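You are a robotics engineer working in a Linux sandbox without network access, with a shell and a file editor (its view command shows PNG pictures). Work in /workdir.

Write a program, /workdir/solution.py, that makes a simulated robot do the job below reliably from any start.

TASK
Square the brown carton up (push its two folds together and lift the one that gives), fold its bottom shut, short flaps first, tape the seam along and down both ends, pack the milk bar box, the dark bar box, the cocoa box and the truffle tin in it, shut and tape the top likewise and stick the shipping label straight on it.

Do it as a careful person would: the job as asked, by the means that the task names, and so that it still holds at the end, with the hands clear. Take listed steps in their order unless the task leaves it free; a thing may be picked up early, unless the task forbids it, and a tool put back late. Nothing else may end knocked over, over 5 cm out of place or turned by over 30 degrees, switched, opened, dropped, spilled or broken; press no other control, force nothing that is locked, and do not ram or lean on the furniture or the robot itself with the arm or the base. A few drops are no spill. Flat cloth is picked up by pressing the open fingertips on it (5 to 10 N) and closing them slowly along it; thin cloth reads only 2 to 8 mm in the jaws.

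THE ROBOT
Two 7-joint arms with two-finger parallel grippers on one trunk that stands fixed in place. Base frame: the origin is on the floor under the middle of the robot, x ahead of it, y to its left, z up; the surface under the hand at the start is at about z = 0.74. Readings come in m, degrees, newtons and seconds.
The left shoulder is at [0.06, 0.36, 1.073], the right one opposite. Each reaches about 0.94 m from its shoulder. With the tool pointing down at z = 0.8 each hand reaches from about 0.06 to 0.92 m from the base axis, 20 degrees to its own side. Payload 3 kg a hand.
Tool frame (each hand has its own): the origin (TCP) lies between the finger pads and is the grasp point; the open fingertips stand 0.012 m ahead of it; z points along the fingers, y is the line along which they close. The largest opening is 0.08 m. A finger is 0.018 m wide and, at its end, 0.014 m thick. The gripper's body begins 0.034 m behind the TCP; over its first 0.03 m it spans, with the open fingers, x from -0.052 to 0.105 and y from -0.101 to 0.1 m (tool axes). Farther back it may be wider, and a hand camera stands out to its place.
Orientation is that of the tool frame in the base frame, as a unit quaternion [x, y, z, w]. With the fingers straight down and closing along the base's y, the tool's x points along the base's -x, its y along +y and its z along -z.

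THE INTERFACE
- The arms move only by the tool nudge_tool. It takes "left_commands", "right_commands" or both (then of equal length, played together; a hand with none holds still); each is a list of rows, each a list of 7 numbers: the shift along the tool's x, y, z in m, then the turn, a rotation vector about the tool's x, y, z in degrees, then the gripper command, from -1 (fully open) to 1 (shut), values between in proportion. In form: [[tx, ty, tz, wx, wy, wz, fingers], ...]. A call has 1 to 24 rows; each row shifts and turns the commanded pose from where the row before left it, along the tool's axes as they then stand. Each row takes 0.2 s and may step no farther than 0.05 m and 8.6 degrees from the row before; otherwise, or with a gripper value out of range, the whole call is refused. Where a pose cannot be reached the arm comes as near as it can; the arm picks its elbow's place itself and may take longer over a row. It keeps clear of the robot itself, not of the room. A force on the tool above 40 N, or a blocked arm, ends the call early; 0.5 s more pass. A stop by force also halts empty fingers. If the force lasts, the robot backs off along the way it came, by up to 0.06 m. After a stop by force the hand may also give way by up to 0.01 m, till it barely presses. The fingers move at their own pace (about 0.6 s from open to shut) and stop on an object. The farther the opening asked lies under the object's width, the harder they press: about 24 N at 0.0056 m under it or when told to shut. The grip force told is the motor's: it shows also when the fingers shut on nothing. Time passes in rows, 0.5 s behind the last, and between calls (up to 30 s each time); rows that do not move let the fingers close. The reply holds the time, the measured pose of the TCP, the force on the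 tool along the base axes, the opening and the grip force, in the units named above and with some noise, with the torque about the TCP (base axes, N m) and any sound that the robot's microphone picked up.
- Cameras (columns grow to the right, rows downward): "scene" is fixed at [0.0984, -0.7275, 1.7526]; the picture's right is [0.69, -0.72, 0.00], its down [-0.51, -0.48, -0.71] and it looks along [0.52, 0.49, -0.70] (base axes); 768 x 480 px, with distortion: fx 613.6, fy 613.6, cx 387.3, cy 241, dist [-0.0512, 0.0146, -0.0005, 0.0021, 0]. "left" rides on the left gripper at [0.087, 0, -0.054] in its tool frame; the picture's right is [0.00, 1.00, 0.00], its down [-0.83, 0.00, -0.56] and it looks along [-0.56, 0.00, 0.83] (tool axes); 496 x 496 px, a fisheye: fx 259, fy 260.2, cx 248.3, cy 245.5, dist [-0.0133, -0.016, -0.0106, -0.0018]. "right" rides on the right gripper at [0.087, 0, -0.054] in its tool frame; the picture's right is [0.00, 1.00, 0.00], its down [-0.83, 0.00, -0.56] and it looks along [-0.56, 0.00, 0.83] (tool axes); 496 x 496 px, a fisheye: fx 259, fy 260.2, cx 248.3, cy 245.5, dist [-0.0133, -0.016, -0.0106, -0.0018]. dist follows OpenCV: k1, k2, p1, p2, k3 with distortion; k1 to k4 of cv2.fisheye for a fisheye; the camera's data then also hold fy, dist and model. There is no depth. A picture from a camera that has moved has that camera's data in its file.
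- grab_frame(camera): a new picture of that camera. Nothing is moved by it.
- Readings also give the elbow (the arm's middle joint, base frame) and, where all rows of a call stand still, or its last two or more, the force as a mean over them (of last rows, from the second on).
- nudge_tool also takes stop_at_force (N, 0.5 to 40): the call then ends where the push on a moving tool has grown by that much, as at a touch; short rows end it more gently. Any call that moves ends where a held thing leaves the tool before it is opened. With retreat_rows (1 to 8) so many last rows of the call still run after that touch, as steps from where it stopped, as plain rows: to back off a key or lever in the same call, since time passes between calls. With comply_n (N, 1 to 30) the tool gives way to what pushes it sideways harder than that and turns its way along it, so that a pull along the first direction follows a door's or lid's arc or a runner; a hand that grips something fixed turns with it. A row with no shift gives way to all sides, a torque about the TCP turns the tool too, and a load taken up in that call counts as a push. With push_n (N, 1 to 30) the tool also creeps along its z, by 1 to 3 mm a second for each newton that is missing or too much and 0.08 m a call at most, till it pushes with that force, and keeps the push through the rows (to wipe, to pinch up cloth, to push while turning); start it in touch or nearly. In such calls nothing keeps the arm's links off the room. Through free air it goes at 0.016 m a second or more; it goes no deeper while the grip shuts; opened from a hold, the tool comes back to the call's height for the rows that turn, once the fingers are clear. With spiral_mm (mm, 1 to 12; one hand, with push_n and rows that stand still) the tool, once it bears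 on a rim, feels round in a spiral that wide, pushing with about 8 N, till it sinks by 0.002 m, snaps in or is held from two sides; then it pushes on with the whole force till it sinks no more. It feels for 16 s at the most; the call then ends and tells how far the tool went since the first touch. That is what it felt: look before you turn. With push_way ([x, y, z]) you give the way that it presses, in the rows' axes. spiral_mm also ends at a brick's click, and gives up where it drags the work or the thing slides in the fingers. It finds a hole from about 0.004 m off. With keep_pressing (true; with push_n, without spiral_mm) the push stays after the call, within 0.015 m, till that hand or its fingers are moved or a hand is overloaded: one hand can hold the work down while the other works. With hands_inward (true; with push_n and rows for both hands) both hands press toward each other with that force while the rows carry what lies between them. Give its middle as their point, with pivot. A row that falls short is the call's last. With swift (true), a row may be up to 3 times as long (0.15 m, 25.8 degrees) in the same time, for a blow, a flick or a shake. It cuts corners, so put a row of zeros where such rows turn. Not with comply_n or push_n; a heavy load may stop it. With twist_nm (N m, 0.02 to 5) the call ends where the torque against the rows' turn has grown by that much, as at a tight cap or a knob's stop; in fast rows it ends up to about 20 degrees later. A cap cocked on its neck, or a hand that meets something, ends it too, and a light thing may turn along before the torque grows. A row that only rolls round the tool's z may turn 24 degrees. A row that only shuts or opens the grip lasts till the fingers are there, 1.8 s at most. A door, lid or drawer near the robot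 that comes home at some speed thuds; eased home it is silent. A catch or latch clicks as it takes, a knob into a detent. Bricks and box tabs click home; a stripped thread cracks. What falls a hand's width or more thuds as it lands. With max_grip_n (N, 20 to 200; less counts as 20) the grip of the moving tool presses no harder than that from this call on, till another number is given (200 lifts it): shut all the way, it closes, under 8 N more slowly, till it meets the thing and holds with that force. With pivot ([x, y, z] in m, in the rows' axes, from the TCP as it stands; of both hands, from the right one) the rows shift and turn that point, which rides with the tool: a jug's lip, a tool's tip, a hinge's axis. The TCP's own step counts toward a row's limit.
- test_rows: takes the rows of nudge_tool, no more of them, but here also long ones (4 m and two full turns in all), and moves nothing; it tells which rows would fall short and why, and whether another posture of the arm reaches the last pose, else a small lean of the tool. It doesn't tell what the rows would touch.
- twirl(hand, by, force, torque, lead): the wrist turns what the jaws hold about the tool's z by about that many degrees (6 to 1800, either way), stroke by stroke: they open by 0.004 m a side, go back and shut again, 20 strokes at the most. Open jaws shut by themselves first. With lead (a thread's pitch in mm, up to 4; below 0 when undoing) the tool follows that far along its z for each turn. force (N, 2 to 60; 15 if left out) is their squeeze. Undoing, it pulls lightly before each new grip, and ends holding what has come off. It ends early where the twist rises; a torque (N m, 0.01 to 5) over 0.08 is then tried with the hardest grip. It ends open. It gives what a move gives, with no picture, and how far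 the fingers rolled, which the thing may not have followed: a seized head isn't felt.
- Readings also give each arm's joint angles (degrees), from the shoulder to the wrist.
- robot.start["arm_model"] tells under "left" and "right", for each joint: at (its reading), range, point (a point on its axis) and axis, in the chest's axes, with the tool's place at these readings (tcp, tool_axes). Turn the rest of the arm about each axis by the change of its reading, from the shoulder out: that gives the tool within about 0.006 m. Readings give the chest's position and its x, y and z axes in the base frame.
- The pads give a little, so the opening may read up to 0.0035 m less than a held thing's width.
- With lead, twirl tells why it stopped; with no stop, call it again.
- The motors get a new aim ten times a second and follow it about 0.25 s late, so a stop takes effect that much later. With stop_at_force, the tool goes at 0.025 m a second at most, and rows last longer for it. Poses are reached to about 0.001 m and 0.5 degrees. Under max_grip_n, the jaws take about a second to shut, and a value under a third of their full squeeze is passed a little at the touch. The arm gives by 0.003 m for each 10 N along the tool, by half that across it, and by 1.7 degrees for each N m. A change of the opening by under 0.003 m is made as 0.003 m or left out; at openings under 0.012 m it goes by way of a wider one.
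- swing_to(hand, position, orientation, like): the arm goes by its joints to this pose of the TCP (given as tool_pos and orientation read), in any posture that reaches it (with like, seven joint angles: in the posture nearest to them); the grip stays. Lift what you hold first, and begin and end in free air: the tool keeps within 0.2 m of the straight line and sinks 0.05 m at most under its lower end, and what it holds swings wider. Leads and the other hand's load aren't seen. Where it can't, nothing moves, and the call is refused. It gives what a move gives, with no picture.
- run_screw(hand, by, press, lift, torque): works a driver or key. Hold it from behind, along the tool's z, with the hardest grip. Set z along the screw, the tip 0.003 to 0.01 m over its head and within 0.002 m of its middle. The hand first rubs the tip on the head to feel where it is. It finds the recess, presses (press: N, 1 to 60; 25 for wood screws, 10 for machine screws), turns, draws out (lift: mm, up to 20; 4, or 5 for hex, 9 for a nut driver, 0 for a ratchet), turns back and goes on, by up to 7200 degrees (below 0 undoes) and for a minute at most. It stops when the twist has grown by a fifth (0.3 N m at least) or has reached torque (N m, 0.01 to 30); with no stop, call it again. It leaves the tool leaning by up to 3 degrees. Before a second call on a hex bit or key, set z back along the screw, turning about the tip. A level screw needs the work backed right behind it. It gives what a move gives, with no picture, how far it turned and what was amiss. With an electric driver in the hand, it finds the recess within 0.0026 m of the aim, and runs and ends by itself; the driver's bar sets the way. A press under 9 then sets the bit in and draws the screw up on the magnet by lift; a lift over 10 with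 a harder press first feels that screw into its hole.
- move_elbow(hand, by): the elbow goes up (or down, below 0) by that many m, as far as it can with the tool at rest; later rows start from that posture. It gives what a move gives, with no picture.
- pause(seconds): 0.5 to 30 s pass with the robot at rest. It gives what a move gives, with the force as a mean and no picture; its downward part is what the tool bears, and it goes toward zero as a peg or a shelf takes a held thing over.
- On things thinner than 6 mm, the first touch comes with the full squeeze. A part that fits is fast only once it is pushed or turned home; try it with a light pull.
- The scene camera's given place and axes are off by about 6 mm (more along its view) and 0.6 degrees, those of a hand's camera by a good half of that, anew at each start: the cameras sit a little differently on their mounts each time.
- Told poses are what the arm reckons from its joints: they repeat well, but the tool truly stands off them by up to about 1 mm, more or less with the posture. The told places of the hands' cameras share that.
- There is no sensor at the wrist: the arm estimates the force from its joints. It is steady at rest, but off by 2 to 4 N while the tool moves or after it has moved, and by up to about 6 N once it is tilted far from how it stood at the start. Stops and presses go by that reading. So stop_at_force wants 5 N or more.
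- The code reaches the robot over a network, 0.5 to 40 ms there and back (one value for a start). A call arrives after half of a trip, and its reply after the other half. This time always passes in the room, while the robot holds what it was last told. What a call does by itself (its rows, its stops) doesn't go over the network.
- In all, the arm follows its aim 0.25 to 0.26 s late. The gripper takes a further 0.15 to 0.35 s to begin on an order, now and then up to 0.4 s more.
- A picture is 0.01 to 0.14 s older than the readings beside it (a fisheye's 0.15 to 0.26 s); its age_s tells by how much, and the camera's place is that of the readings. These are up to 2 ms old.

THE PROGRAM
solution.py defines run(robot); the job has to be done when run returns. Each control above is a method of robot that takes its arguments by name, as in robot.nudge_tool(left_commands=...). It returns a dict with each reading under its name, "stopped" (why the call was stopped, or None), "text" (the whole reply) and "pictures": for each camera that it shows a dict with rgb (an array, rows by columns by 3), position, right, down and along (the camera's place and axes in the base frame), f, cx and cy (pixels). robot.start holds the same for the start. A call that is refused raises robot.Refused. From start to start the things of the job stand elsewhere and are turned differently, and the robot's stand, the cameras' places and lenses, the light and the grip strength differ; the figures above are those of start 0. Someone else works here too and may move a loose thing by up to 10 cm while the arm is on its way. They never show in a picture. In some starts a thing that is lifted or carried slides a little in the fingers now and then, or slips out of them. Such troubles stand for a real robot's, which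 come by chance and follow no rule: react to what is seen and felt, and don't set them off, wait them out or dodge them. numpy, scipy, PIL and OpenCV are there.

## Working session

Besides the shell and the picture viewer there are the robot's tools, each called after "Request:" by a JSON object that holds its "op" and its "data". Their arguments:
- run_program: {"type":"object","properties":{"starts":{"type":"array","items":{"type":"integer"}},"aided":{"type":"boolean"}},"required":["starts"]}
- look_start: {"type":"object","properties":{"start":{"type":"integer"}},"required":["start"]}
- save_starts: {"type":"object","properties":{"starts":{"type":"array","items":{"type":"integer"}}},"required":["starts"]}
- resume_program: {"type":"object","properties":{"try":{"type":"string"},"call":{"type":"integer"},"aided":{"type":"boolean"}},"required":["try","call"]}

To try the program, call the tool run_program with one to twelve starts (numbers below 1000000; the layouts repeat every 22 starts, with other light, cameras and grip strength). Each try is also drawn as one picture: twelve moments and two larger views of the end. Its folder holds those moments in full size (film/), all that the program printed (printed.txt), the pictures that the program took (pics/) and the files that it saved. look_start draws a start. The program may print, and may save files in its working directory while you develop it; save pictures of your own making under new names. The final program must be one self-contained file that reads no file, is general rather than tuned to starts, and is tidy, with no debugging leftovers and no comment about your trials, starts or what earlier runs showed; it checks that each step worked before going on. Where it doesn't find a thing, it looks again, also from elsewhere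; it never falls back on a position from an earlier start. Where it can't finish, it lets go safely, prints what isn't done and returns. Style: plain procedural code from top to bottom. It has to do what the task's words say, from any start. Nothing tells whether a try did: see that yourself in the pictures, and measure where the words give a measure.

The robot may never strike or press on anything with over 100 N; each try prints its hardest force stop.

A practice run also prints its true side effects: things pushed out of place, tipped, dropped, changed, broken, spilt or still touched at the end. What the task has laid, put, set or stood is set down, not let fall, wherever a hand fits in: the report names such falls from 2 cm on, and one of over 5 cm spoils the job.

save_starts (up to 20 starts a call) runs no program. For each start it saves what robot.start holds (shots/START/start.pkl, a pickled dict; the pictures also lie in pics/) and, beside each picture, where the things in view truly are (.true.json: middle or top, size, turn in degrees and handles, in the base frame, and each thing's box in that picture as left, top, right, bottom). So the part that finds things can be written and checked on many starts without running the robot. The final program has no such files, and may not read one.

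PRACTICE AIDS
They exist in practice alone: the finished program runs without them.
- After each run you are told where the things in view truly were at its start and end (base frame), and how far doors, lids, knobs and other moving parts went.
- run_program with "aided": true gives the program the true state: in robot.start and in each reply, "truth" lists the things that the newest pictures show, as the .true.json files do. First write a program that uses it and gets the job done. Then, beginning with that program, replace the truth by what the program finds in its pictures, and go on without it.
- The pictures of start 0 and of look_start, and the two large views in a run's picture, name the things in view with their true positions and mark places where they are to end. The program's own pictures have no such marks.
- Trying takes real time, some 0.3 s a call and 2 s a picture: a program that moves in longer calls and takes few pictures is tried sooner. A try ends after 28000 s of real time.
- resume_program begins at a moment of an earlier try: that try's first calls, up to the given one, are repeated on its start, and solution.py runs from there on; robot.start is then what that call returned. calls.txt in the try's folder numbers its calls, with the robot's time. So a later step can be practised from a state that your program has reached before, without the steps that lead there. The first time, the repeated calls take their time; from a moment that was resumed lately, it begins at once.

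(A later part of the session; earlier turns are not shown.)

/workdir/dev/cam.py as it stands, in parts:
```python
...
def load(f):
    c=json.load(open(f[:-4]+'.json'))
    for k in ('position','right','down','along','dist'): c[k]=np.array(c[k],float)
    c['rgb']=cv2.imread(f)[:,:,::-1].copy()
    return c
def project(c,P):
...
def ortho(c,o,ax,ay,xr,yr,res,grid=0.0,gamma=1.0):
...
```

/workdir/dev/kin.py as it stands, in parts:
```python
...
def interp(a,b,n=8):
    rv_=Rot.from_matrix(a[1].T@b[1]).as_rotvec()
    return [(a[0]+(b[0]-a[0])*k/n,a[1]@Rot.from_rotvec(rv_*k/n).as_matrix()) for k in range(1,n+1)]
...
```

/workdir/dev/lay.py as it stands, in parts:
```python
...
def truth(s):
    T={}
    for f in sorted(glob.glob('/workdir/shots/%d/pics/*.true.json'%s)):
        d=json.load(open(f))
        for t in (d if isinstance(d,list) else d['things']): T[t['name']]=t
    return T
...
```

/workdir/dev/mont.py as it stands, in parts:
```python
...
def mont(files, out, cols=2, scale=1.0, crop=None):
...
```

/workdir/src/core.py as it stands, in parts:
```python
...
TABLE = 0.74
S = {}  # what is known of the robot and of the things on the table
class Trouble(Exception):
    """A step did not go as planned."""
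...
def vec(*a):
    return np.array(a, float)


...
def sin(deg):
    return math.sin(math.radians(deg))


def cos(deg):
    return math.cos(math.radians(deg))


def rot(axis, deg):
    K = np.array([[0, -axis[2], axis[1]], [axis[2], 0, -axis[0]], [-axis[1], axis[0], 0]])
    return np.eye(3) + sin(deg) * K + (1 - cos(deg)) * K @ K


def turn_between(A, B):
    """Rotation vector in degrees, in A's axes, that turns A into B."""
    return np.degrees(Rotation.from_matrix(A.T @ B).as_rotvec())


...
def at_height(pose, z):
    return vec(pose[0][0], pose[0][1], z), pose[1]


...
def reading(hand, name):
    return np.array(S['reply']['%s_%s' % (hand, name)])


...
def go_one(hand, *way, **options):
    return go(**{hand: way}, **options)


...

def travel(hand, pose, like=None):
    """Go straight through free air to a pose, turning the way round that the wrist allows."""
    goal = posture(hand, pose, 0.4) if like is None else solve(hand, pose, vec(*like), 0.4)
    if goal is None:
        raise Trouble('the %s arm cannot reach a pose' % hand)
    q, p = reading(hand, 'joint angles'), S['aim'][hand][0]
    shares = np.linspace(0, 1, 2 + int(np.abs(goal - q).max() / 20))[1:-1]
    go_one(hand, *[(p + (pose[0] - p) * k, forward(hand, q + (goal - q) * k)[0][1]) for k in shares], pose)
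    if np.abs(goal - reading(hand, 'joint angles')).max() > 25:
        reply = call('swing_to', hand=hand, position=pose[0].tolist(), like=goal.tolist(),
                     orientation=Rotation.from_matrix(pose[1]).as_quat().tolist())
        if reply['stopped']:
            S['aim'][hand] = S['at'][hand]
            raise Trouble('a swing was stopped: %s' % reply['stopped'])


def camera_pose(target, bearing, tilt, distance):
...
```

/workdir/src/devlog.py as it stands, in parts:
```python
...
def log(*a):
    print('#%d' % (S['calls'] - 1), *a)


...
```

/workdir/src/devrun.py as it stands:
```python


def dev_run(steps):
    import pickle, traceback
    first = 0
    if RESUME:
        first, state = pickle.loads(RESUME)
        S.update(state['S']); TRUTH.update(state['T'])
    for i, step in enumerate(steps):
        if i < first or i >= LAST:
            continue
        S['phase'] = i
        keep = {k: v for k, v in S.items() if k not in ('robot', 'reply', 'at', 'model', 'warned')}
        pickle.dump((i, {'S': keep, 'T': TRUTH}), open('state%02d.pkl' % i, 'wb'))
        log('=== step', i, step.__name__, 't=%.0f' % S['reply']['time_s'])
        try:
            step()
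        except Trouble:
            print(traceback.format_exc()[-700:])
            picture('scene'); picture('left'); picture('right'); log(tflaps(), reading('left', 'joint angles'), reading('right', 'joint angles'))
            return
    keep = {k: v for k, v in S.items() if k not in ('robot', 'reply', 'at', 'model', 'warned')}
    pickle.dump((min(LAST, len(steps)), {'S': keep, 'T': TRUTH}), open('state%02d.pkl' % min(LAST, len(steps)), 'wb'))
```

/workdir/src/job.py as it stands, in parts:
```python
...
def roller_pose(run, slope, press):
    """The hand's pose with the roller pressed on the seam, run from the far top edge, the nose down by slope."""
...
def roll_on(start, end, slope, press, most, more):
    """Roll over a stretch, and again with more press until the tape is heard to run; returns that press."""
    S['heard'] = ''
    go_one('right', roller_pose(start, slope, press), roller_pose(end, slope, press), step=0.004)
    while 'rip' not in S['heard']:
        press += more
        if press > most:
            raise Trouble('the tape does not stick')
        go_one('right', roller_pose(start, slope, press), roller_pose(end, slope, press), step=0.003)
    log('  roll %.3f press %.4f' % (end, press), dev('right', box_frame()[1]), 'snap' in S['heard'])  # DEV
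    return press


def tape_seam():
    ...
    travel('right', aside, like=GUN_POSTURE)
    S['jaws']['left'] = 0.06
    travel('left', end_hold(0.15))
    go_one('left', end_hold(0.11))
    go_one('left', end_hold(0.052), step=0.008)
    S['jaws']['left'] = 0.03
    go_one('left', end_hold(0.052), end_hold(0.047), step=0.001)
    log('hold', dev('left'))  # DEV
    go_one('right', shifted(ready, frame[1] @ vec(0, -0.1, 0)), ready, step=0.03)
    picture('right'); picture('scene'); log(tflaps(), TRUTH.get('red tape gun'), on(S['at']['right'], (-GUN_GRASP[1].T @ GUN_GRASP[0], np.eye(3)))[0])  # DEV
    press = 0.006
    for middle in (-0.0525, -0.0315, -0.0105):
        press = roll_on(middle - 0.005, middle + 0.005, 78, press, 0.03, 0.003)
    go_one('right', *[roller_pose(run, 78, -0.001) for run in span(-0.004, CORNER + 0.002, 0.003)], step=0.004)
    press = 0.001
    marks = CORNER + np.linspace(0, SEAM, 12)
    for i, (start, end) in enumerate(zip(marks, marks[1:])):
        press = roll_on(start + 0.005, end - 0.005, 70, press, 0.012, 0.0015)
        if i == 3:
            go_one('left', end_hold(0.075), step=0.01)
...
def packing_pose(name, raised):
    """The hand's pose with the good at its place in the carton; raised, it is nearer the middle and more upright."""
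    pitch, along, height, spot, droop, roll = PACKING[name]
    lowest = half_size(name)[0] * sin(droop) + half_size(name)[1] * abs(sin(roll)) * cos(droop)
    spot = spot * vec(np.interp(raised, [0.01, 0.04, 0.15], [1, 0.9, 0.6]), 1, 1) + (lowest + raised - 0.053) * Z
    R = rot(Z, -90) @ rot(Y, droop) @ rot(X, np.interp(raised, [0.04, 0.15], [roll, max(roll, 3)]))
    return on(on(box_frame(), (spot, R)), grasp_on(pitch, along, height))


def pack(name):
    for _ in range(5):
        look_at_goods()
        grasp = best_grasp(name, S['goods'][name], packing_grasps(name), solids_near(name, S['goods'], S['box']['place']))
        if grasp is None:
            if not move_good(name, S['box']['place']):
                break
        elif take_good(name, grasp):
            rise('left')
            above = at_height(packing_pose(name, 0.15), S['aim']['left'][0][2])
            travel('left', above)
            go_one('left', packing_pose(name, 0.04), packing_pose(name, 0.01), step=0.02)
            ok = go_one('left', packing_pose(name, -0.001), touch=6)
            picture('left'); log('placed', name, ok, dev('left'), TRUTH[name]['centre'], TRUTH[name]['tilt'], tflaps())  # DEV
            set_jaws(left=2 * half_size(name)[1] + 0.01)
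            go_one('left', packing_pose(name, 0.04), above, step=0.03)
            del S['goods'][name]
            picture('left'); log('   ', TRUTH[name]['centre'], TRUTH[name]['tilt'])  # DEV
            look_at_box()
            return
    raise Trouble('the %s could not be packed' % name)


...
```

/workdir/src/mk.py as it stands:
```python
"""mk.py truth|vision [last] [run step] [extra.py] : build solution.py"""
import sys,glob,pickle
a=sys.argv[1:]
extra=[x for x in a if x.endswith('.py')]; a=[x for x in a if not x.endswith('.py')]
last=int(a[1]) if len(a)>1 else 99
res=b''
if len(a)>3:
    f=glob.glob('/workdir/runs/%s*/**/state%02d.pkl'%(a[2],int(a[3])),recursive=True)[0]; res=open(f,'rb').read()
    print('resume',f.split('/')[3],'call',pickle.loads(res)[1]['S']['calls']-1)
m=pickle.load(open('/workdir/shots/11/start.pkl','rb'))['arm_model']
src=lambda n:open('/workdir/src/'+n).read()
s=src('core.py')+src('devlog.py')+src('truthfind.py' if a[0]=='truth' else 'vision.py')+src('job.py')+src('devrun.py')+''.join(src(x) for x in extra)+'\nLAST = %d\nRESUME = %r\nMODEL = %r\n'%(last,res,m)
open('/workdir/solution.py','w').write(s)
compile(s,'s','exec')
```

Request:
{"op": "resume_program", "data": {"try": "051_start3", "call": 288, "aided": true}}

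```text
start 3: the program ran to its end; ended at 623 s after 59 calls; force stops 0; side effects: pk tin is still touched; cocoa box was let fall 2 cm into its place; picture: runs/052_start3/film.png
truly, at the start (base frame, m): brown carton middle [0.738, -0.21, 0.742], turned -83.0 degrees; milk bar box middle [0.61, 0.017, 0.758], turned 29.0 degrees; brown carton inside top [0.694, -0.216, 0.818], turned -83.0 degrees; dark bar box middle [0.746, -0.005, 0.758], turned 20.0 degrees; cocoa box middle [0.723, 0.105, 0.758], turned -116.0 degrees; truffle tin middle [0.61, 0.19, 0.758], turned 12.0 degrees; shipping label middle [0.869, 0.136, 0.815], turned -94.0 degrees; brown carton left bottom flap middle [0.649, -0.186, 0.748], turned to 0.0 degrees (shut 90.0, open 0.0); brown carton front bottom flap middle [0.65, -0.222, 0.742], turned to 0.0 degrees (shut 90.0, open 0.0); brown carton left wall middle [0.734, -0.176, 0.748], turned to 2.0 degrees (shut 90.0, open 0.0); brown carton back bottom flap middle [0.669, -0.37, 0.751], turned to 0.0 degrees (shut 90.0, open 0.0); brown carton back wall middle [0.757, -0.359, 0.751], turned to 178.0 degrees (shut 90.0, open 0.0); brown carton right bottom flap middle [0.677, -0.405, 0.744], turned to -0.0 degrees (shut 90.0, open 0.0); brown carton left top flap middle [0.818, -0.165, 0.748], turned to 0.0 degrees (shut 90.0, open 0.0); brown carton right wall middle [0.762, -0.394, 0.744], turned to 2.0 degrees (shut 90.0, open 0.0); brown carton front top flap middle [0.826, -0.199, 0.742], turned to 0.0 degrees (shut 90.0, open 0.0)
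truly, at the end (base frame, m): brown carton middle [0.57, -0.411, 0.792], turned 155.0 degrees; milk bar box middle [0.644, -0.381, 0.765], turned 64.0 degrees; brown carton inside top [0.603, -0.341, 0.748], turned 155.0 degrees; dark bar box middle [0.533, -0.322, 0.765], turned -113.0 degrees; cocoa box middle [0.638, -0.188, 0.758], turned 50.0 degrees; truffle tin middle [0.609, 0.19, 0.947], turned 12.0 degrees; shipping label middle [0.869, 0.136, 0.815], turned -94.0 degrees; brown carton right top flap middle [0.474, -0.282, 0.867], turned to -43.6 degrees (shut 90.0, open 0.0); brown carton front top flap middle [0.56, -0.432, 0.873], turned to -37.7 degrees (shut 90.0, open 0.0); brown carton back top flap middle [0.637, -0.253, 0.877], turned to -28.1 degrees (shut 90.0, open 0.0); brown carton right wall middle [0.498, -0.292, 0.793], turned to 87.5 degrees (shut 90.0, open 0.0); brown carton left top flap middle [0.724, -0.397, 0.868], turned to -40.9 degrees (shut 90.0, open 0.0); brown carton back wall middle [0.629, -0.269, 0.793], turned to 92.5 degrees (shut 90.0, open 0.0); brown carton right bottom flap middle [0.534, -0.307, 0.746], turned to 89.7 degrees (shut 90.0, open 0.0); label feeder middle [0.895, 0.134, 0.777], turned -94.0 degrees; brown carton front bottom flap middle [0.586, -0.376, 0.742], turned to 89.9 degrees (shut 90.0, open 0.0)
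truly, parts that move: brown carton left bottom flap turns from 90 (shut) to 0 (open) degrees: 0 at the start, 0 to 89.7 on the way, 89.7 at the end; brown carton front bottom flap turns from 90 (shut) to 0 (open) degrees: 0 at the start, 0 to 90 on the way, 89.9 at the end; brown carton left wall turns from 90 (shut) to 0 (open) degrees: 2 at the start, 2 to 87.5 on the way, 87.5 at the end; brown carton back bottom flap turns from 90 (shut) to 0 (open) degrees: 0 at the start, 0 to 89.9 on the way, 89.9 at the end; brown carton back wall turns from 90 (shut) to 0 (open) degrees: 178 at the start, 92.5 to 178 on the way, 92.5 at the end; brown carton right bottom flap turns from 90 (shut) to 0 (open) degrees: -0 at the start, -0 to 89.7 on the way, 89.7 at the end; brown carton left top flap turns from 90 (shut) to 0 (open) degrees: 0 at the start, -84.2 to 0 on the way, -40.9 at the end; brown carton right wall turns from 90 (shut) to 0 (open) degrees: 2 at the start, 2 to 87.5 on the way, 87.5 at the end
#288 === step 11 <lambda> t=526
#304 placed dark bar box True dp[-0.4  0.1  1.4] dr[ 0.1  0.1 -0. ] F[-1 -2  0] g51.8/33 [0.586, -0.146, 0.782] 22 KB=90 KT=-27 FB=90 FT=-38 LB=90 LT=-41 LW=88 RB=90 RT=-62
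#307     [0.586, -0.143, 0.765] 0
#312 carton [ 0.646 -0.177  0.792] 140.0 90 KB=90 KT=-27 FB=90 FT=-38 LT=-41 LW=88 RB=90 RT=-44
#312 === step 12 <lambda> t=566
#328 placed cocoa box True dp[0.9 0.1 3. ] dr[-0.8  0.1 -0.1] F[1 1 4] g50.8/33 [0.635, -0.191, 0.781] 23 KB=90 KT=-47 FB=90 LB=90 LT=-41 LW=88 RB=90 RT=-44
#331     [0.638, -0.188, 0.758] 0
#336 carton [ 0.599 -0.34   0.792] 155.0 90 KB=90 KT=-28 FB=90 FT=-38 LT=-41 LW=88 RB=90 RT=-44
#336 === step 13 <lambda> t=608
Traceback (most recent call last):
  File "solution.py", line 1021, in dev_run
    step()
    ~~~~^^
  File "solution.py", line 996, in <lambda>
    *[(lambda name=name: pack(name)) for name in GOODS], fold_short_flaps, bring_back, fold_long_flaps, tape_seam]
                         ~~~~^^^^^^
  File "solution.py", line 941, in pack
    travel('left', above)
    ~~~~~~^^^^^^^^^^^^^^^
  File "solution.py", line 203, in travel
    raise Trouble('the %s arm cannot reach a pose' % hand)
<run_path>.Trouble: the left arm cannot reach a pose

#347 KT=-28 FB=90 FT=-38 LT=-41 RB=90 RT=-44 [   5.7    7.7   11.8  132.   -27.    25.3 -127.9] [ -4.5 -22.1   7.  140.3   9.6  56.1 -48. ]
```

View /workdir/runs/052_start3/film.png

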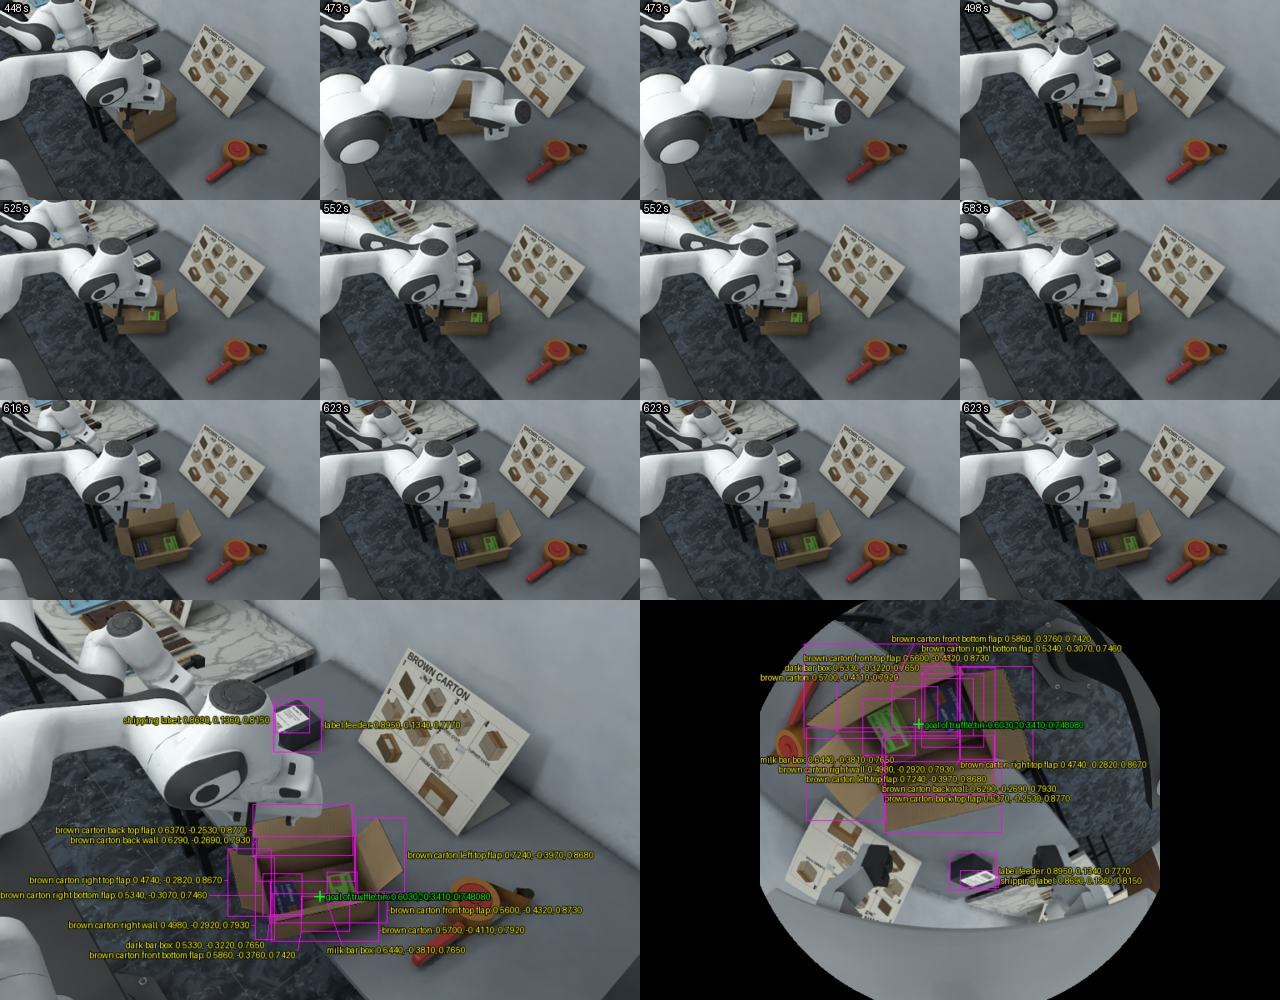

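```bash
cd /workdir; sed -n 305,340p runs/052_start3/calls.txt | tr '\n' ';'; ls runs/052_start3/pics/*.png | xargs -n1 basename | tr '\n' ' '
```

```text
305 558.9 s nudge_tool;306 560.6 s nudge_tool;307 560.6 s grab_frame;308 561.4 s nudge_tool;309 565.1 s nudge_tool;310 565.8 s nudge_tool;311 565.8 s grab_frame;312 565.9 s grab_frame;313 568.0 s nudge_tool;314 568.0 s grab_frame;315 573.4 s nudge_tool;316 575.8 s nudge_tool;317 577.1 s swing_to;318 578.9 s nudge_tool;319 578.9 s grab_frame;320 581.0 s nudge_tool;321 582.8 s nudge_tool;322 584.3 s nudge_tool;323 589.7 s nudge_tool;324 593.8 s nudge_tool;325 595.6 s swing_to;326 597.7 s nudge_tool;327 598.7 s nudge_tool;328 598.7 s grab_frame;329 601.7 s nudge_tool;330 603.5 s nudge_tool;331 603.5 s grab_frame;332 604.2 s nudge_tool;333 607.8 s nudge_tool;334 608.5 s nudge_tool;335 608.5 s grab_frame;336 608.6 s grab_frame;337 610.7 s nudge_tool;338 610.8 s grab_frame;339 616.1 s nudge_tool;340 617.9 s nudge_tool;339_right.png 341_left.png 346_left.png 356_left.png 359_left.png 363_left.png 364_right.png 366_left.png 371_left.png 381_left.png 384_left.png 388_left.png 389_right.png 391_left.png 395_left.png 399_scene.png 400_left.png 401_right.png 
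```

```bash
cd /workdir; python3 - <<'E'
s=open('src/job.py').read()
s=s.replace("R = rot(Z, -90) @ rot(Y, droop) @ rot(X, np","R = rot(Z, -90) @ rot(Y, np.interp(raised, [0.06, 0.15], [droop, 5])) @ rot(X, np")
s=s.replace('''            above = at_height(packing_pose(name, 0.15), S['aim']['left'][0][2])
            travel('left', above)
            go_one('left', packing_pose(name, 0.04), packing_pose(name, 0.01), step=0.02)
''','''            above = at_height(packing_pose(name, 0.15), TABLE + 0.235)
            travel('left', (vec(0.62, 0.1, TABLE + 0.3), above[1]))
            go_one('left', above)
            go_one('left', packing_pose(name, 0.06), packing_pose(name, 0.04), packing_pose(name, 0.01), step=0.02)
''')
s=s.replace("go_one('left', packing_pose(name, 0.04), above, step=0.03)","go_one('left', packing_pose(name, 0.04), packing_pose(name, 0.06), above, step=0.03)")
open('src/job.py','w').write(s)
s=open('src/core.py').read()
s=s.replace('''    if np.abs(goal - reading(hand, 'joint angles')).max() > 25:
''','''    if np.abs(goal - reading(hand, 'joint angles')).max() > (25 if like else 50):
        log('swing', hand, pose[0], reading(hand, 'joint angles').astype(int), goal.astype(int))  # DEV
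''')
open('src/core.py','w').write(s)
E
python3 src/mk.py truth; python3 src/dry.py 3 2>&1 | grep  "LIMIT\|short \|Trouble\|swing"; python3 src/mk.py truth 99 051 11
```

```text
#91 swing right [ 0.55  -0.36   1.058] [ -6 -16  -3 154 123  47 -55] [-34 -19  24 155 125  54 -50]
#157 swing right [ 0.734 -0.428  1.086] [-46  28  29  98  65  72  48] [-23  25   2  97  75  81  45]
   #184 LIMIT right [-5, -14, 29, 170, 145, 73, -66]
#202 swing left [ 0.538 -0.053  1.159] [-18  16  66  97 -16  68   6] [40  7  0 97  0 66 -4]
#242 swing left [ 0.493 -0.016  1.086] [-16   0  57 118   1  53  -4] [ 40   0   0 118   0  53  -4]
resume 051_start3 call 288
```

Request:
{"op": "resume_program", "data": {"try": "051_start3", "call": 288, "aided": true}}

```text
start 3: the program ran to its end; ended at 774 s after 141 calls; force stops 0; side effects: pk carton back top is still touched; pk carton front top is still touched; pk gun is still touched; picture: runs/053_start3/film.png
truly, at the start (base frame, m): brown carton middle [0.738, -0.21, 0.742], turned -83.0 degrees; milk bar box middle [0.61, 0.017, 0.758], turned 29.0 degrees; brown carton inside top [0.694, -0.216, 0.818], turned -83.0 degrees; dark bar box middle [0.746, -0.005, 0.758], turned 20.0 degrees; cocoa box middle [0.723, 0.105, 0.758], turned -116.0 degrees; truffle tin middle [0.61, 0.19, 0.758], turned 12.0 degrees; shipping label middle [0.869, 0.136, 0.815], turned -94.0 degrees; brown carton left bottom flap middle [0.649, -0.186, 0.748], turned to 0.0 degrees (shut 90.0, open 0.0); brown carton front bottom flap middle [0.65, -0.222, 0.742], turned to 0.0 degrees (shut 90.0, open 0.0); brown carton left wall middle [0.734, -0.176, 0.748], turned to 2.0 degrees (shut 90.0, open 0.0); brown carton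 back bottom flap middle [0.669, -0.37, 0.751], turned to 0.0 degrees (shut 90.0, open 0.0); brown carton back wall middle [0.757, -0.359, 0.751], turned to 178.0 degrees (shut 90.0, open 0.0); brown carton right bottom flap middle [0.677, -0.405, 0.744], turned to -0.0 degrees (shut 90.0, open 0.0); brown carton left top flap middle [0.818, -0.165, 0.748], turned to 0.0 degrees (shut 90.0, open 0.0); brown carton right wall middle [0.762, -0.394, 0.744], turned to 2.0 degrees (shut 90.0, open 0.0); brown carton front top flap middle [0.826, -0.199, 0.742], turned to 0.0 degrees (shut 90.0, open 0.0)
truly, at the end (base frame, m): brown carton middle [0.666, -0.273, 0.792], turned 163.0 degrees; truffle tin middle [0.685, -0.207, 0.798], turned -108.0 degrees; shipping label middle [0.869, 0.136, 0.815], turned -94.0 degrees; brown carton right top flap middle [0.616, -0.176, 0.839], turned to 89.7 degrees (shut 90.0, open 0.0); red tape gun middle [0.782, -0.226, 1.007], turned -17.0 degrees; brown carton right wall middle [0.579, -0.166, 0.792], turned to 87.5 degrees (shut 90.0, open 0.0); brown carton back top flap middle [0.694, -0.161, 0.843], turned to 90.0 degrees (shut 90.0, open 0.0); brown carton front top flap middle [0.678, -0.237, 0.843], turned to 89.9 degrees (shut 90.0, open 0.0); brown carton back wall middle [0.706, -0.125, 0.792], turned to 92.5 degrees (shut 90.0, open 0.0); carton leaflet middle [1.099, -0.225, 0.873], turned -96.0 degrees; label feeder middle [0.895, 0.134, 0.777], turned -94.0 degrees
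truly, parts that move: brown carton left bottom flap turns from 90 (shut) to 0 (open) degrees: 0 at the start, 0 to 89.7 on the way, 89.7 at the end; brown carton front bottom flap turns from 90 (shut) to 0 (open) degrees: 0 at the start, 0 to 89.9 on the way, 89.9 at the end; brown carton left wall turns from 90 (shut) to 0 (open) degrees: 2 at the start, 2 to 87.5 on the way, 87.5 at the end; brown carton back bottom flap turns from 90 (shut) to 0 (open) degrees: 0 at the start, 0 to 90 on the way, 90 at the end; brown carton back wall turns from 90 (shut) to 0 (open) degrees: 178 at the start, 92.5 to 178 on the way, 92.5 at the end; brown carton right bottom flap turns from 90 (shut) to 0 (open) degrees: -0 at the start, -0 to 89.7 on the way, 89.7 at the end; brown carton left top flap turns from 90 (shut) to 0 (open) degrees: 0 at the start, -41.3 to 125.6 on the way, 89.7 at the end; brown carton right wall turns from 90 (shut) to 0 (open) degrees: 2 at the start, 2 to 87.5 on the way, 87.5 at the end
k bar box True dp[ 0.8 -0.3  0.4] dr[0.2 0.2 0.1] F[-1 -2  0] g51.8/33 [0.588, -0.147, 0.782] 22 KB=90 KT=-28 FB=90 FT=-38 LB=90 LW=88 RB=90 RT=-46
#306     [0.588, -0.144, 0.765] 0
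#311 carton [ 0.642 -0.166  0.792] 142.0 90 KT=-28 FB=90 FT=-38 LT=-41 LW=88 RB=90 RT=-44
#311 === step 12 <lambda> t=564
#326 placed cocoa box True dp[ 1.3 -0.7  0.2] dr[-0.3  0.1  0.1] F[-1 -1  0] g50.8/34 [0.633, -0.18, 0.778] 24 KB=90 KT=-28 FB=90 FT=-38 LB=90 LT=-41 LW=88 RB=90
#329     [0.635, -0.177, 0.762] 0
#334 carton [ 0.642 -0.166  0.792] 142.0 90 KT=-28 FB=90 FT=-38 LT=-41 LW=88 RB=90 RT=-44
#334 === step 13 <lambda> t=604
#348 placed truffle tin True dp[ 0.9 -1.3  0.4] dr[-0.1  0.2  0. ] F[-1 -2  1] g56.1/33 [0.638, -0.173, 0.798] 0 KB=90 KT=-28 FB=90 FT=-38 LB=90 LT=-41 LW=88 RB=90
#351     [0.638, -0.173, 0.798] 0
#356 carton [ 0.642 -0.166  0.792] 142.0 90 KT=-28 FB=90 FT=-38 LT=-41 LW=88 RB=90 RT=-44
#356 === step 14 fold_short_flaps t=641
#367 carton [ 0.642 -0.165  0.792] 141.0 90 KB=90 KT=-28 FB=90 FT=-38 LB=90 LT=65 LW=88 RB=90 RT=63
#367 === step 15 bring_back t=664
#380 carton [ 0.686 -0.199  0.792] 163.0 90 KB=90 KT=-28 FT=-37 LB=90 LT=65 LW=88 RB=90 RT=63
#380 === step 16 fold_long_flaps t=684
#396 carton [ 0.686 -0.2    0.792] 163.0 90 KB=90 KT=50 FT=41 LB=90 LT=88 LW=88 RB=90 RT=89
#396 === step 17 tape_seam t=716
#401 gun grip dp[4.1 2.2 2.3] dr[0.1 0.1 0.2] F[2 2 0] g22.0/33
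#409 hold dp[ 1.3 -3.2  5. ] dr[-0.4 -0.3  0.1] F[0 0 8] g30.4/1
#412 KB=90 KT=90 FT=90 LB=90 LT=90 LW=88 RB=90 RT=90 {'name': 'red tape gun', 'centre': [0.854, -0.245, 0.948], 'size': [0.307, 0.125, 0.058], 'yaw': -15.0, 'tilt': 90, 'foot_top_z': [0.784, 1.111], 'handles': [[0.819, -0.235, 1.036]], 't': 742.0} [ 0.853 -0.248  0.943]
#414   roll -0.048 press 0.0090 dp[3.7 2.2 4.2] dr[ 0.3 -1.3  0. ] F[ 2  3 -8] g22.0/33 False
#415   roll -0.026 press 0.0090 dp[3.9 2.4 3.8] dr[ 0.1 -1.2 -0. ] F[ 3  4 -9] g22.0/33 False
#417   roll -0.006 press 0.0120 dp[2.6 1.6 3.2] dr[ 0.  -0.8 -0. ] F[ 1  3 -7] g22.0/33 False
Traceback (most recent call last):
  File "solution.py", line 1023, in dev_run
    step()
    ~~~~^^
  File "solution.py", line 668, in tape_seam
    press = roll_on(start + 0.005, end - 0.005, 70, press, 0.012, 0.0015)
  File "solution.py", line 630, in roll_on
    raise Trouble('the tape does not stick')
<run_path>.Trouble: the tape does not stick

#429 KT=90 FT=90 LT=90 LW=88 RT=90 [ 52.1  45.3  -8.3  91.1 -16.9  22.5  44.9] [-26.4  29.2  30.6 104.4  81.9  53.4  32. ]
```

```bash
cd /workdir; python3 - <<'E'
s=open('src/core.py').read()
s=s.replace('''def travel(hand, pose, like=None):''','''def settle(hand):
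    """In free air: make up for what the hand stands off the pose that it was led to."""
    pose, S['aim'][hand] = S['aim'][hand], S['at'][hand]
    if np.linalg.norm(pose[0] - S['at'][hand][0]) > 0.001 or np.linalg.norm(turn_between(pose[1], S['at'][hand][1])) > 0.4:
        go_one(hand, pose)


def travel(hand, pose, like=None):''')
s=s.replace('''            raise Trouble('a swing was stopped: %s' % reply['stopped'])
''','''            raise Trouble('a swing was stopped: %s' % reply['stopped'])
    S['aim'][hand] = S['at'][hand]
''')
open('src/core.py','w').write(s)
s=open('src/job.py').read()
s=s.replace('''    S['heard'] = ''
    go_one('right', roller_pose(start, slope, press), roller_pose(end, slope, press), step=0.004)
''','''    log('  before', S['heard'])  # DEV
    go_one('right', roller_pose(start, slope, press), roller_pose(end, slope, press), step=0.004)
''')
s=s.replace(''''snap' in S['heard'])  # DEV
''','''S['heard'])  # DEV
    S['heard'] = ''
''')
s=s.replace('''ready, step=0.03)
''','''ready, step=0.03)
    settle('right')
    S['heard'] = ''
''')
open('src/job.py','w').write(s)
E
python3 src/mk.py truth 99 053 17
```

```text
resume 053_start3 call 396
```

Request:
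{"op": "resume_program", "data": {"try": "053_start3", "call": 396, "aided": true}}

```text
start 3: the program ran to its end; ended at 833 s after 67 calls; force stops 0; side effects: none; picture: runs/054_start3/film.png
truly, at the start (base frame, m): brown carton middle [0.738, -0.21, 0.742], turned -83.0 degrees; milk bar box middle [0.61, 0.017, 0.758], turned 29.0 degrees; brown carton inside top [0.694, -0.216, 0.818], turned -83.0 degrees; dark bar box middle [0.746, -0.005, 0.758], turned 20.0 degrees; cocoa box middle [0.723, 0.105, 0.758], turned -116.0 degrees; truffle tin middle [0.61, 0.19, 0.758], turned 12.0 degrees; shipping label middle [0.869, 0.136, 0.815], turned -94.0 degrees; brown carton left bottom flap middle [0.649, -0.186, 0.748], turned to 0.0 degrees (shut 90.0, open 0.0); brown carton front bottom flap middle [0.65, -0.222, 0.742], turned to 0.0 degrees (shut 90.0, open 0.0); brown carton left wall middle [0.734, -0.176, 0.748], turned to 2.0 degrees (shut 90.0, open 0.0); brown carton back bottom flap middle [0.669, -0.37, 0.751], turned to 0.0 degrees (shut 90.0, open 0.0); brown carton back wall middle [0.757, -0.359, 0.751], turned to 178.0 degrees (shut 90.0, open 0.0); brown carton right bottom flap middle [0.677, -0.405, 0.744], turned to -0.0 degrees (shut 90.0, open 0.0); brown carton left top flap middle [0.818, -0.165, 0.748], turned to 0.0 degrees (shut 90.0, open 0.0); brown carton right wall middle [0.762, -0.394, 0.744], turned to 2.0 degrees (shut 90.0, open 0.0); brown carton front top flap middle [0.826, -0.199, 0.742], turned to 0.0 degrees (shut 90.0, open 0.0)
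truly, at the end (base frame, m): brown carton middle [0.668, -0.273, 0.792], turned 162.0 degrees; shipping label middle [0.869, 0.136, 0.815], turned -94.0 degrees; brown carton right top flap middle [0.618, -0.175, 0.839], turned to 90.0 degrees (shut 90.0, open 0.0); brown carton front top flap middle [0.68, -0.236, 0.843], turned to 90.3 degrees (shut 90.0, open 0.0); brown carton back top flap middle [0.697, -0.161, 0.843], turned to 90.3 degrees (shut 90.0, open 0.0); brown carton right wall middle [0.582, -0.165, 0.792], turned to 87.5 degrees (shut 90.0, open 0.0); brown carton back wall middle [0.708, -0.125, 0.792], turned to 92.5 degrees (shut 90.0, open 0.0); brown carton left top flap middle [0.758, -0.222, 0.839], turned to 90.0 degrees (shut 90.0, open 0.0); brown carton left wall middle [0.795, -0.232, 0.792], turned to 87.5 degrees (shut 90.0, open 0.0)
truly, parts that move: brown carton left bottom flap turns from 90 (shut) to 0 (open) degrees: 0 at the start, 0 to 89.7 on the way, 89.7 at the end; brown carton front bottom flap turns from 90 (shut) to 0 (open) degrees: 0 at the start, 0 to 90 on the way, 90 at the end; brown carton left wall turns from 90 (shut) to 0 (open) degrees: 2 at the start, 2 to 87.5 on the way, 87.5 at the end; brown carton back bottom flap turns from 90 (shut) to 0 (open) degrees: 0 at the start, 0 to 90 on the way, 90 at the end; brown carton back wall turns from 90 (shut) to 0 (open) degrees: 178 at the start, 92.5 to 178 on the way, 92.5 at the end; brown carton right bottom flap turns from 90 (shut) to 0 (open) degrees: -0 at the start, -0 to 89.7 on the way, 89.7 at the end; brown carton left top flap turns from 90 (shut) to 0 (open) degrees: 0 at the start, -41.3 to 125.6 on the way, 90 at the end; brown carton right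 wall turns from 90 (shut) to 0 (open) degrees: 2 at the start, 2 to 87.5 on the way, 87.5 at the end
33
#409 hold dp[ 0.1 -1.4  4.9] dr[-0.  -0.2  0. ] F[-1  0  9] g30.4/1
#413 KB=90 KT=90 FB=90 FT=90 LT=90 RB=90 RT=90 {'name': 'red tape gun', 'centre': [0.85, -0.249, 0.941], 'size': [0.307, 0.125, 0.058], 'yaw': -16.0, 'tilt': 90, 'foot_top_z': [0.778, 1.104], 'handles': [[0.815, -0.239, 1.029]], 't': 742.3} [ 0.849 -0.249  0.939]
#413   before 
#414   roll -0.048 press 0.0060 dp[ 0.6 -0.8  0.4] dr[-0.2 -1.3 -0.2] F[ 2  3 -8] g22.0/34 heard: rip, snap, rip
#414   before 
#415   roll -0.026 press 0.0060 dp[ 0.1 -1.   0.1] dr[-0.2 -1.4 -0.2] F[ 2  4 -9] g22.0/32 heard: rip
#415   before 
#416   roll -0.006 press 0.0060 dp[ 0.9 -0.2 -0.6] dr[-0.2 -1.  -0. ] F[ 1  4 -8] g22.0/33 heard: rip
#417   before 
#421   roll 0.035 press 0.0055 dp[ 0.  -0.7  1.6] dr[-0.2 -0.5 -0.1] F[-1  3 -2] g22.0/33 heard: rip
#421   before 
#422   roll 0.055 press 0.0055 dp[ 0.1 -0.9  1.6] dr[-0.2 -0.5 -0.3] F[0 3 0] g22.0/34 heard: rip
#422   before 
#423   roll 0.076 press 0.0055 dp[ 1.  -0.8  1.8] dr[-0.2 -0.5 -0.3] F[ 0  3 -1] g22.0/33 heard: rip
#423   before 
#424   roll 0.096 press 0.0055 dp[ 0.7 -0.6  1.7] dr[-0.2 -0.5 -0.3] F[ 0  3 -2] g22.0/33 heard: rip, rip
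#427 side hold dp[0.5 1.1 8.7] dr[ 0.1 -0.  -0.1] F[-7  1 15] g60.1/0
#427   before 
#428   roll 0.117 press 0.0055 dp[ 0.2 -0.1  1.7] dr[-0.2 -0.5 -0.1] F[0 3 0] g22.0/33 heard: rip
#428   before 
#429   roll 0.138 press 0.0055 dp[0.3 0.1 1.7] dr[-0.2 -0.4 -0.2] F[-2  3  1] g22.0/33 heard: rip
#429   before 
#430   roll 0.158 press 0.0055 dp[0.3 0.1 1.8] dr[-0.2 -0.3 -0.1] F[ 0  3 -2] g22.0/33 heard: rip
#430   before 
#431   roll 0.179 press 0.0055 dp[0.5 0.5 1.9] dr[-0.2 -0.  -0.1] F[-3  3 -5] g22.0/33 heard: rip
#431   before 
#433   roll 0.200 press 0.0070 dp[ 0.8 -0.   3.4] dr[-0.2 -0.4 -0.2] F[ 0  4 -1] g22.0/32 heard: rip
#433   before 
#434   roll 0.220 press 0.0070 dp[1.1 0.5 3.2] dr[-0.3 -0.4 -0.1] F[0 4 0] g22.0/33 heard: rip
#434   before 
#435   roll 0.241 press 0.0070 dp[1.1 0.6 3.3] dr[-0.2 -0.2 -0.2] F[ 0  3 -1] g22.0/33 heard: rip
#437   before 
#438   roll 0.280 press 0.0020 dp[-0.2  1.1  1.9] dr[-0.1  0.3  0.3] F[-6  3 -7] g22.0/32 heard: rip
#438   before 
#439   roll 0.301 press 0.0020 dp[-0.3  1.2  1.7] dr[-0.1  0.5  0.3] F[-5  4 -8] g22.0/33 heard: rip
#439   before 
#440   roll 0.322 press 0.0020 dp[-0.4  1.3  2.6] dr[-0.1  0.4  0.2] F[-5  3 -8] g22.0/33 heard: rip, snap, rip
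   #448 >> heard: snap
#448 cut 50.0 heard: snap
#463 carton [ 0.688 -0.199  0.792] 162.0 90 KT=90 FT=90 LW=88 RT=90
```

```bash
cd /workdir/dev; ls ../runs/054_start3/pics/*.png | xargs -n1 basename | tr '\n' ' '; cat > /tmp/t2.py <<'E'
import sys,glob; sys.path.insert(0,'/workdir/dev')
import cam,mont,numpy as np,math,cv2
ims=[]
c0=np.array([0.688,-0.199,0.792]); p=math.radians(-18); u=np.array([math.cos(p),math.sin(p),0]); v=np.array([-u[1],u[0],0]); Z=np.array([0,0,1.])
fs=sorted(glob.glob('/workdir/runs/054_start3/pics/*.png'))[-2:]
for f in fs:
    c=cam.load(f)
    ims.append(cv2.resize(c['rgb'][:,:,::-1],(400,400)))
    ims.append(cam.ortho(c,c0-u*0.1136,-v,Z,(-0.1,0.1),(-0.1,0.1),0.0005,0.02))
    ims.append(cam.ortho(c,c0+Z*0.053,u,v,(-0.15,0.15),(-0.15,0.15),0.00075,0.05))
mont.mont(ims,'/workdir/pics/m.png',3)
E
python3 /tmp/t2.py
```

```text
454_right.png 457_right.png 471_right.png 472_scene.png 501_left.png 502_right.png 523_left.png 524_right.png 
```

View /workdir/pics/m.png

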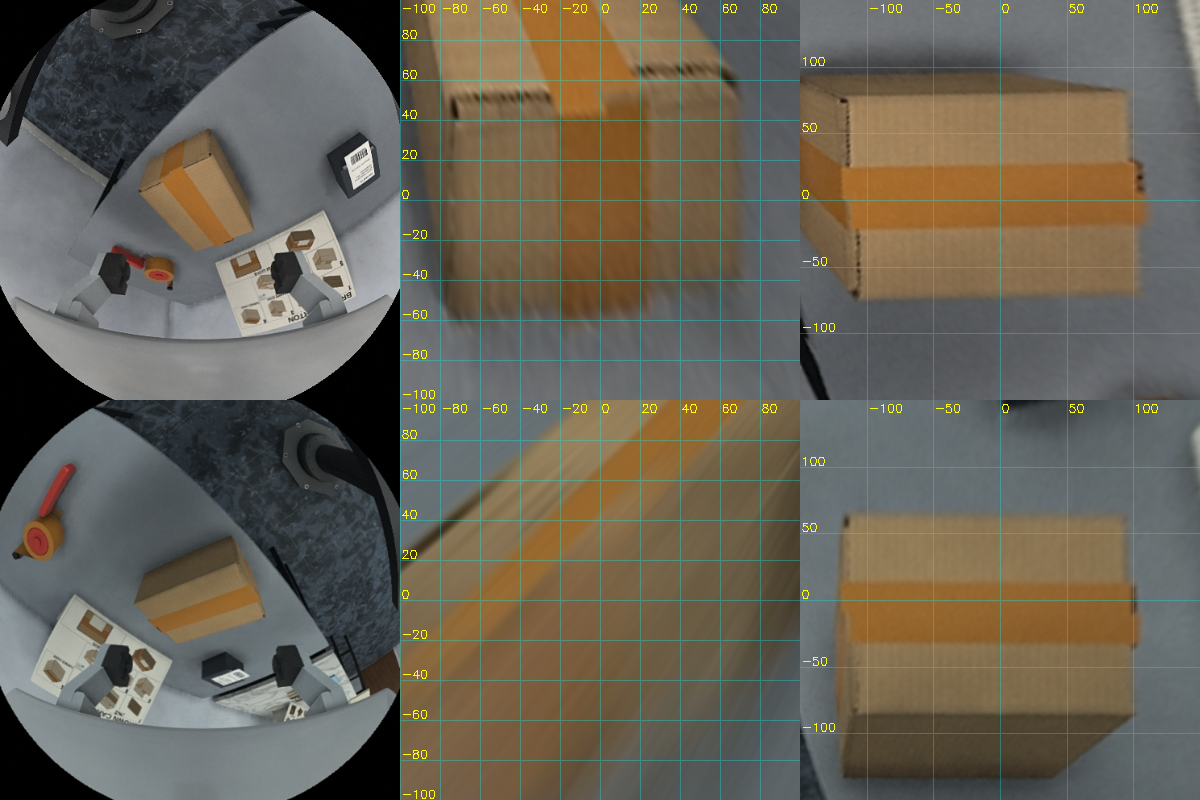

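```bash
cd /workdir/dev
python3 - <<'E'
import lay,cam,mont,glob,numpy as np,cv2,math
T=lay.truth(3)
for n in T:
    if 'label' in n: print(T[n])
ims=[]
for f in sorted(glob.glob('/workdir/runs/046_start3/pics/*left.png'))[:4]:
    c=cam.load(f); uv=cam.project(c,np.array([0.875,0.136,0.8])).astype(int)
    r=62; im=c['rgb'][max(0,uv[1]-r):uv[1]+r,max(0,uv[0]-r):uv[0]+r,::-1]
    ims.append(cv2.resize(im,(400,400),interpolation=cv2.INTER_CUBIC))
    ims.append(cam.ortho(c,np.array([0.869,0.136,0.815]),np.array([0,-1,0]),np.array([1,0,0]),(-0.1,0.1),(-0.1,0.1),0.0005,0.02))
mont.mont(ims,'/workdir/pics/m.png',4)
E
```

```text
{'name': 'shipping label', 'centre': [0.869, 0.136, 0.815], 'size': [0.076, 0.114, 0.0], 'yaw': -94.0, 'tilt': 0, 'foot_top_z': [0.814, 0.816]}
```

View /workdir/pics/m.png

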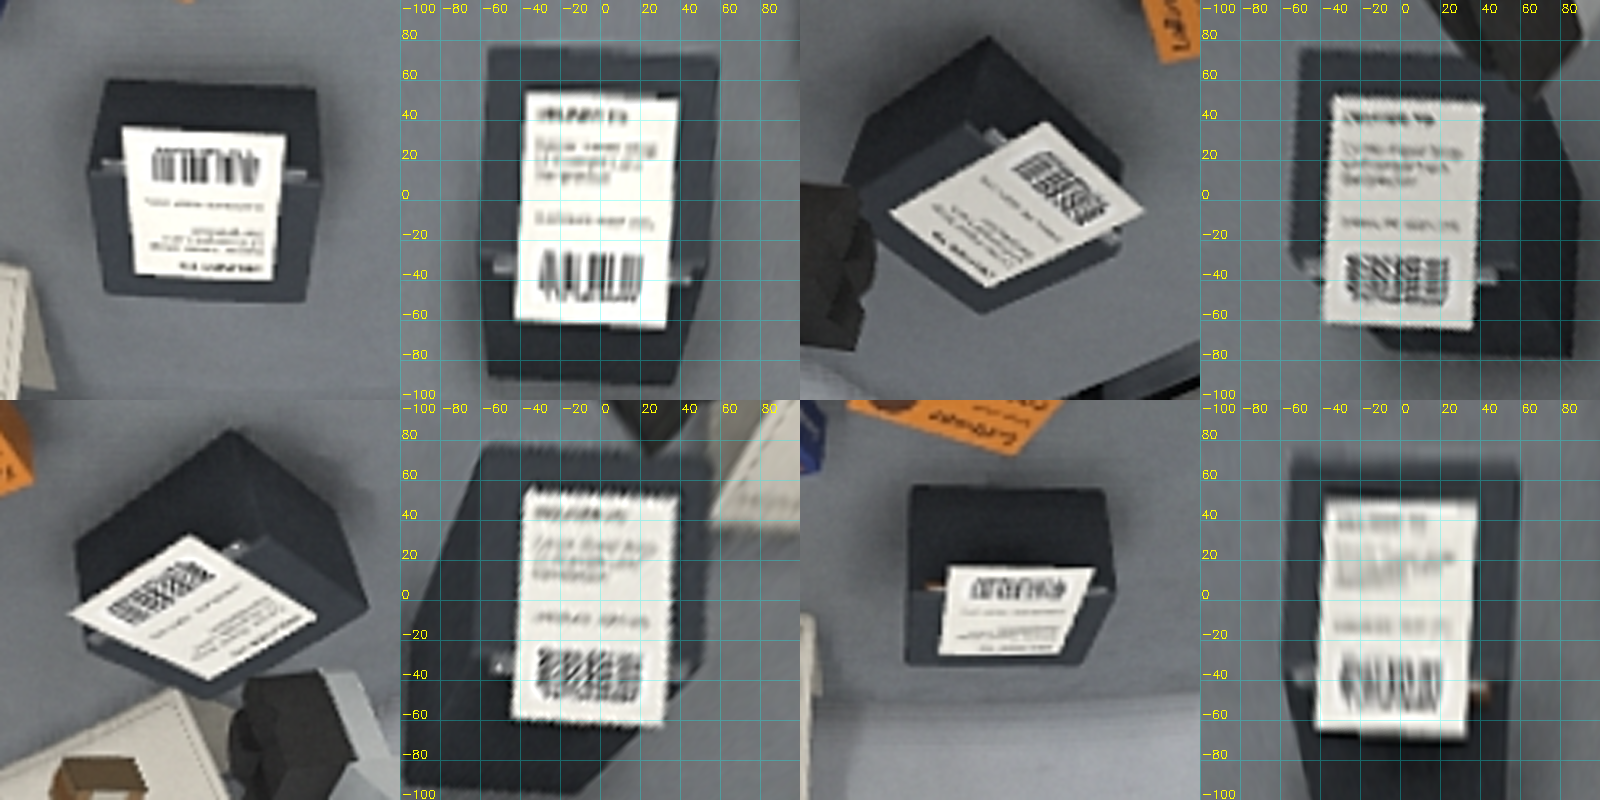

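```bash
cd /workdir/dev; python3 - <<'E'
import cam,mont,glob,numpy as np,cv2,math
f='/workdir/runs/049_start3/pics/208_right.png'
im=cv2.imread(f); a=cv2.resize(im[170:400,270:496],(600,600),interpolation=cv2.INTER_CUBIC)
im=cv2.imread('/workdir/shots/11/pics/000_scene.png'); b=cv2.resize(im[60:360,400:700],(600,600),interpolation=cv2.INTER_CUBIC)
mont.mont([a,b],'/workdir/pics/m.png',2)
E
ls /workdir/pics /workdir/runs/003_start11/pics/*.png /workdir/runs/002_start0/pics/*.png
```

```text
/workdir/runs/002_start0/pics/000_left.png
/workdir/runs/002_start0/pics/000_right.png
/workdir/runs/002_start0/pics/000_scene.png
/workdir/runs/002_start0/pics/002_right.png
/workdir/runs/002_start0/pics/003_left.png
/workdir/runs/002_start0/pics/005_right.png
/workdir/runs/002_start0/pics/006_left.png
/workdir/runs/002_start0/pics/009_right.png
/workdir/runs/002_start0/pics/010_left.png
/workdir/runs/002_start0/pics/012_right.png
/workdir/runs/002_start0/pics/015_right.png
/workdir/runs/002_start0/pics/016_scene.png
/workdir/runs/003_start11/pics/000_left.png
/workdir/runs/003_start11/pics/000_right.png
/workdir/runs/003_start11/pics/000_scene.png
/workdir/runs/003_start11/pics/002_right.png
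/workdir/runs/003_start11/pics/004_right.png
/workdir/runs/003_start11/pics/006_right.png
/workdir/runs/003_start11/pics/010_right.png
/workdir/runs/003_start11/pics/014_left.png
/workdir/runs/003_start11/pics/015_right.png
/workdir/runs/003_start11/pics/016_scene.png
/workdir/runs/003_start11/pics/018_left.png
/workdir/runs/003_start11/pics/020_left.png
/workdir/runs/003_start11/pics/023_left.png
/workdir/runs/003_start11/pics/024_scene.png
/workdir/runs/003_start11/pics/026_left.png
/workdir/runs/003_start11/pics/027_right.png
/workdir/runs/003_start11/pics/029_left.png
/workdir/runs/003_start11/pics/032_left.png
/workdir/runs/003_start11/pics/034_left.png
/workdir/runs/003_start11/pics/035_scene.png

/workdir/pics:
m.png
m_scene.png
```

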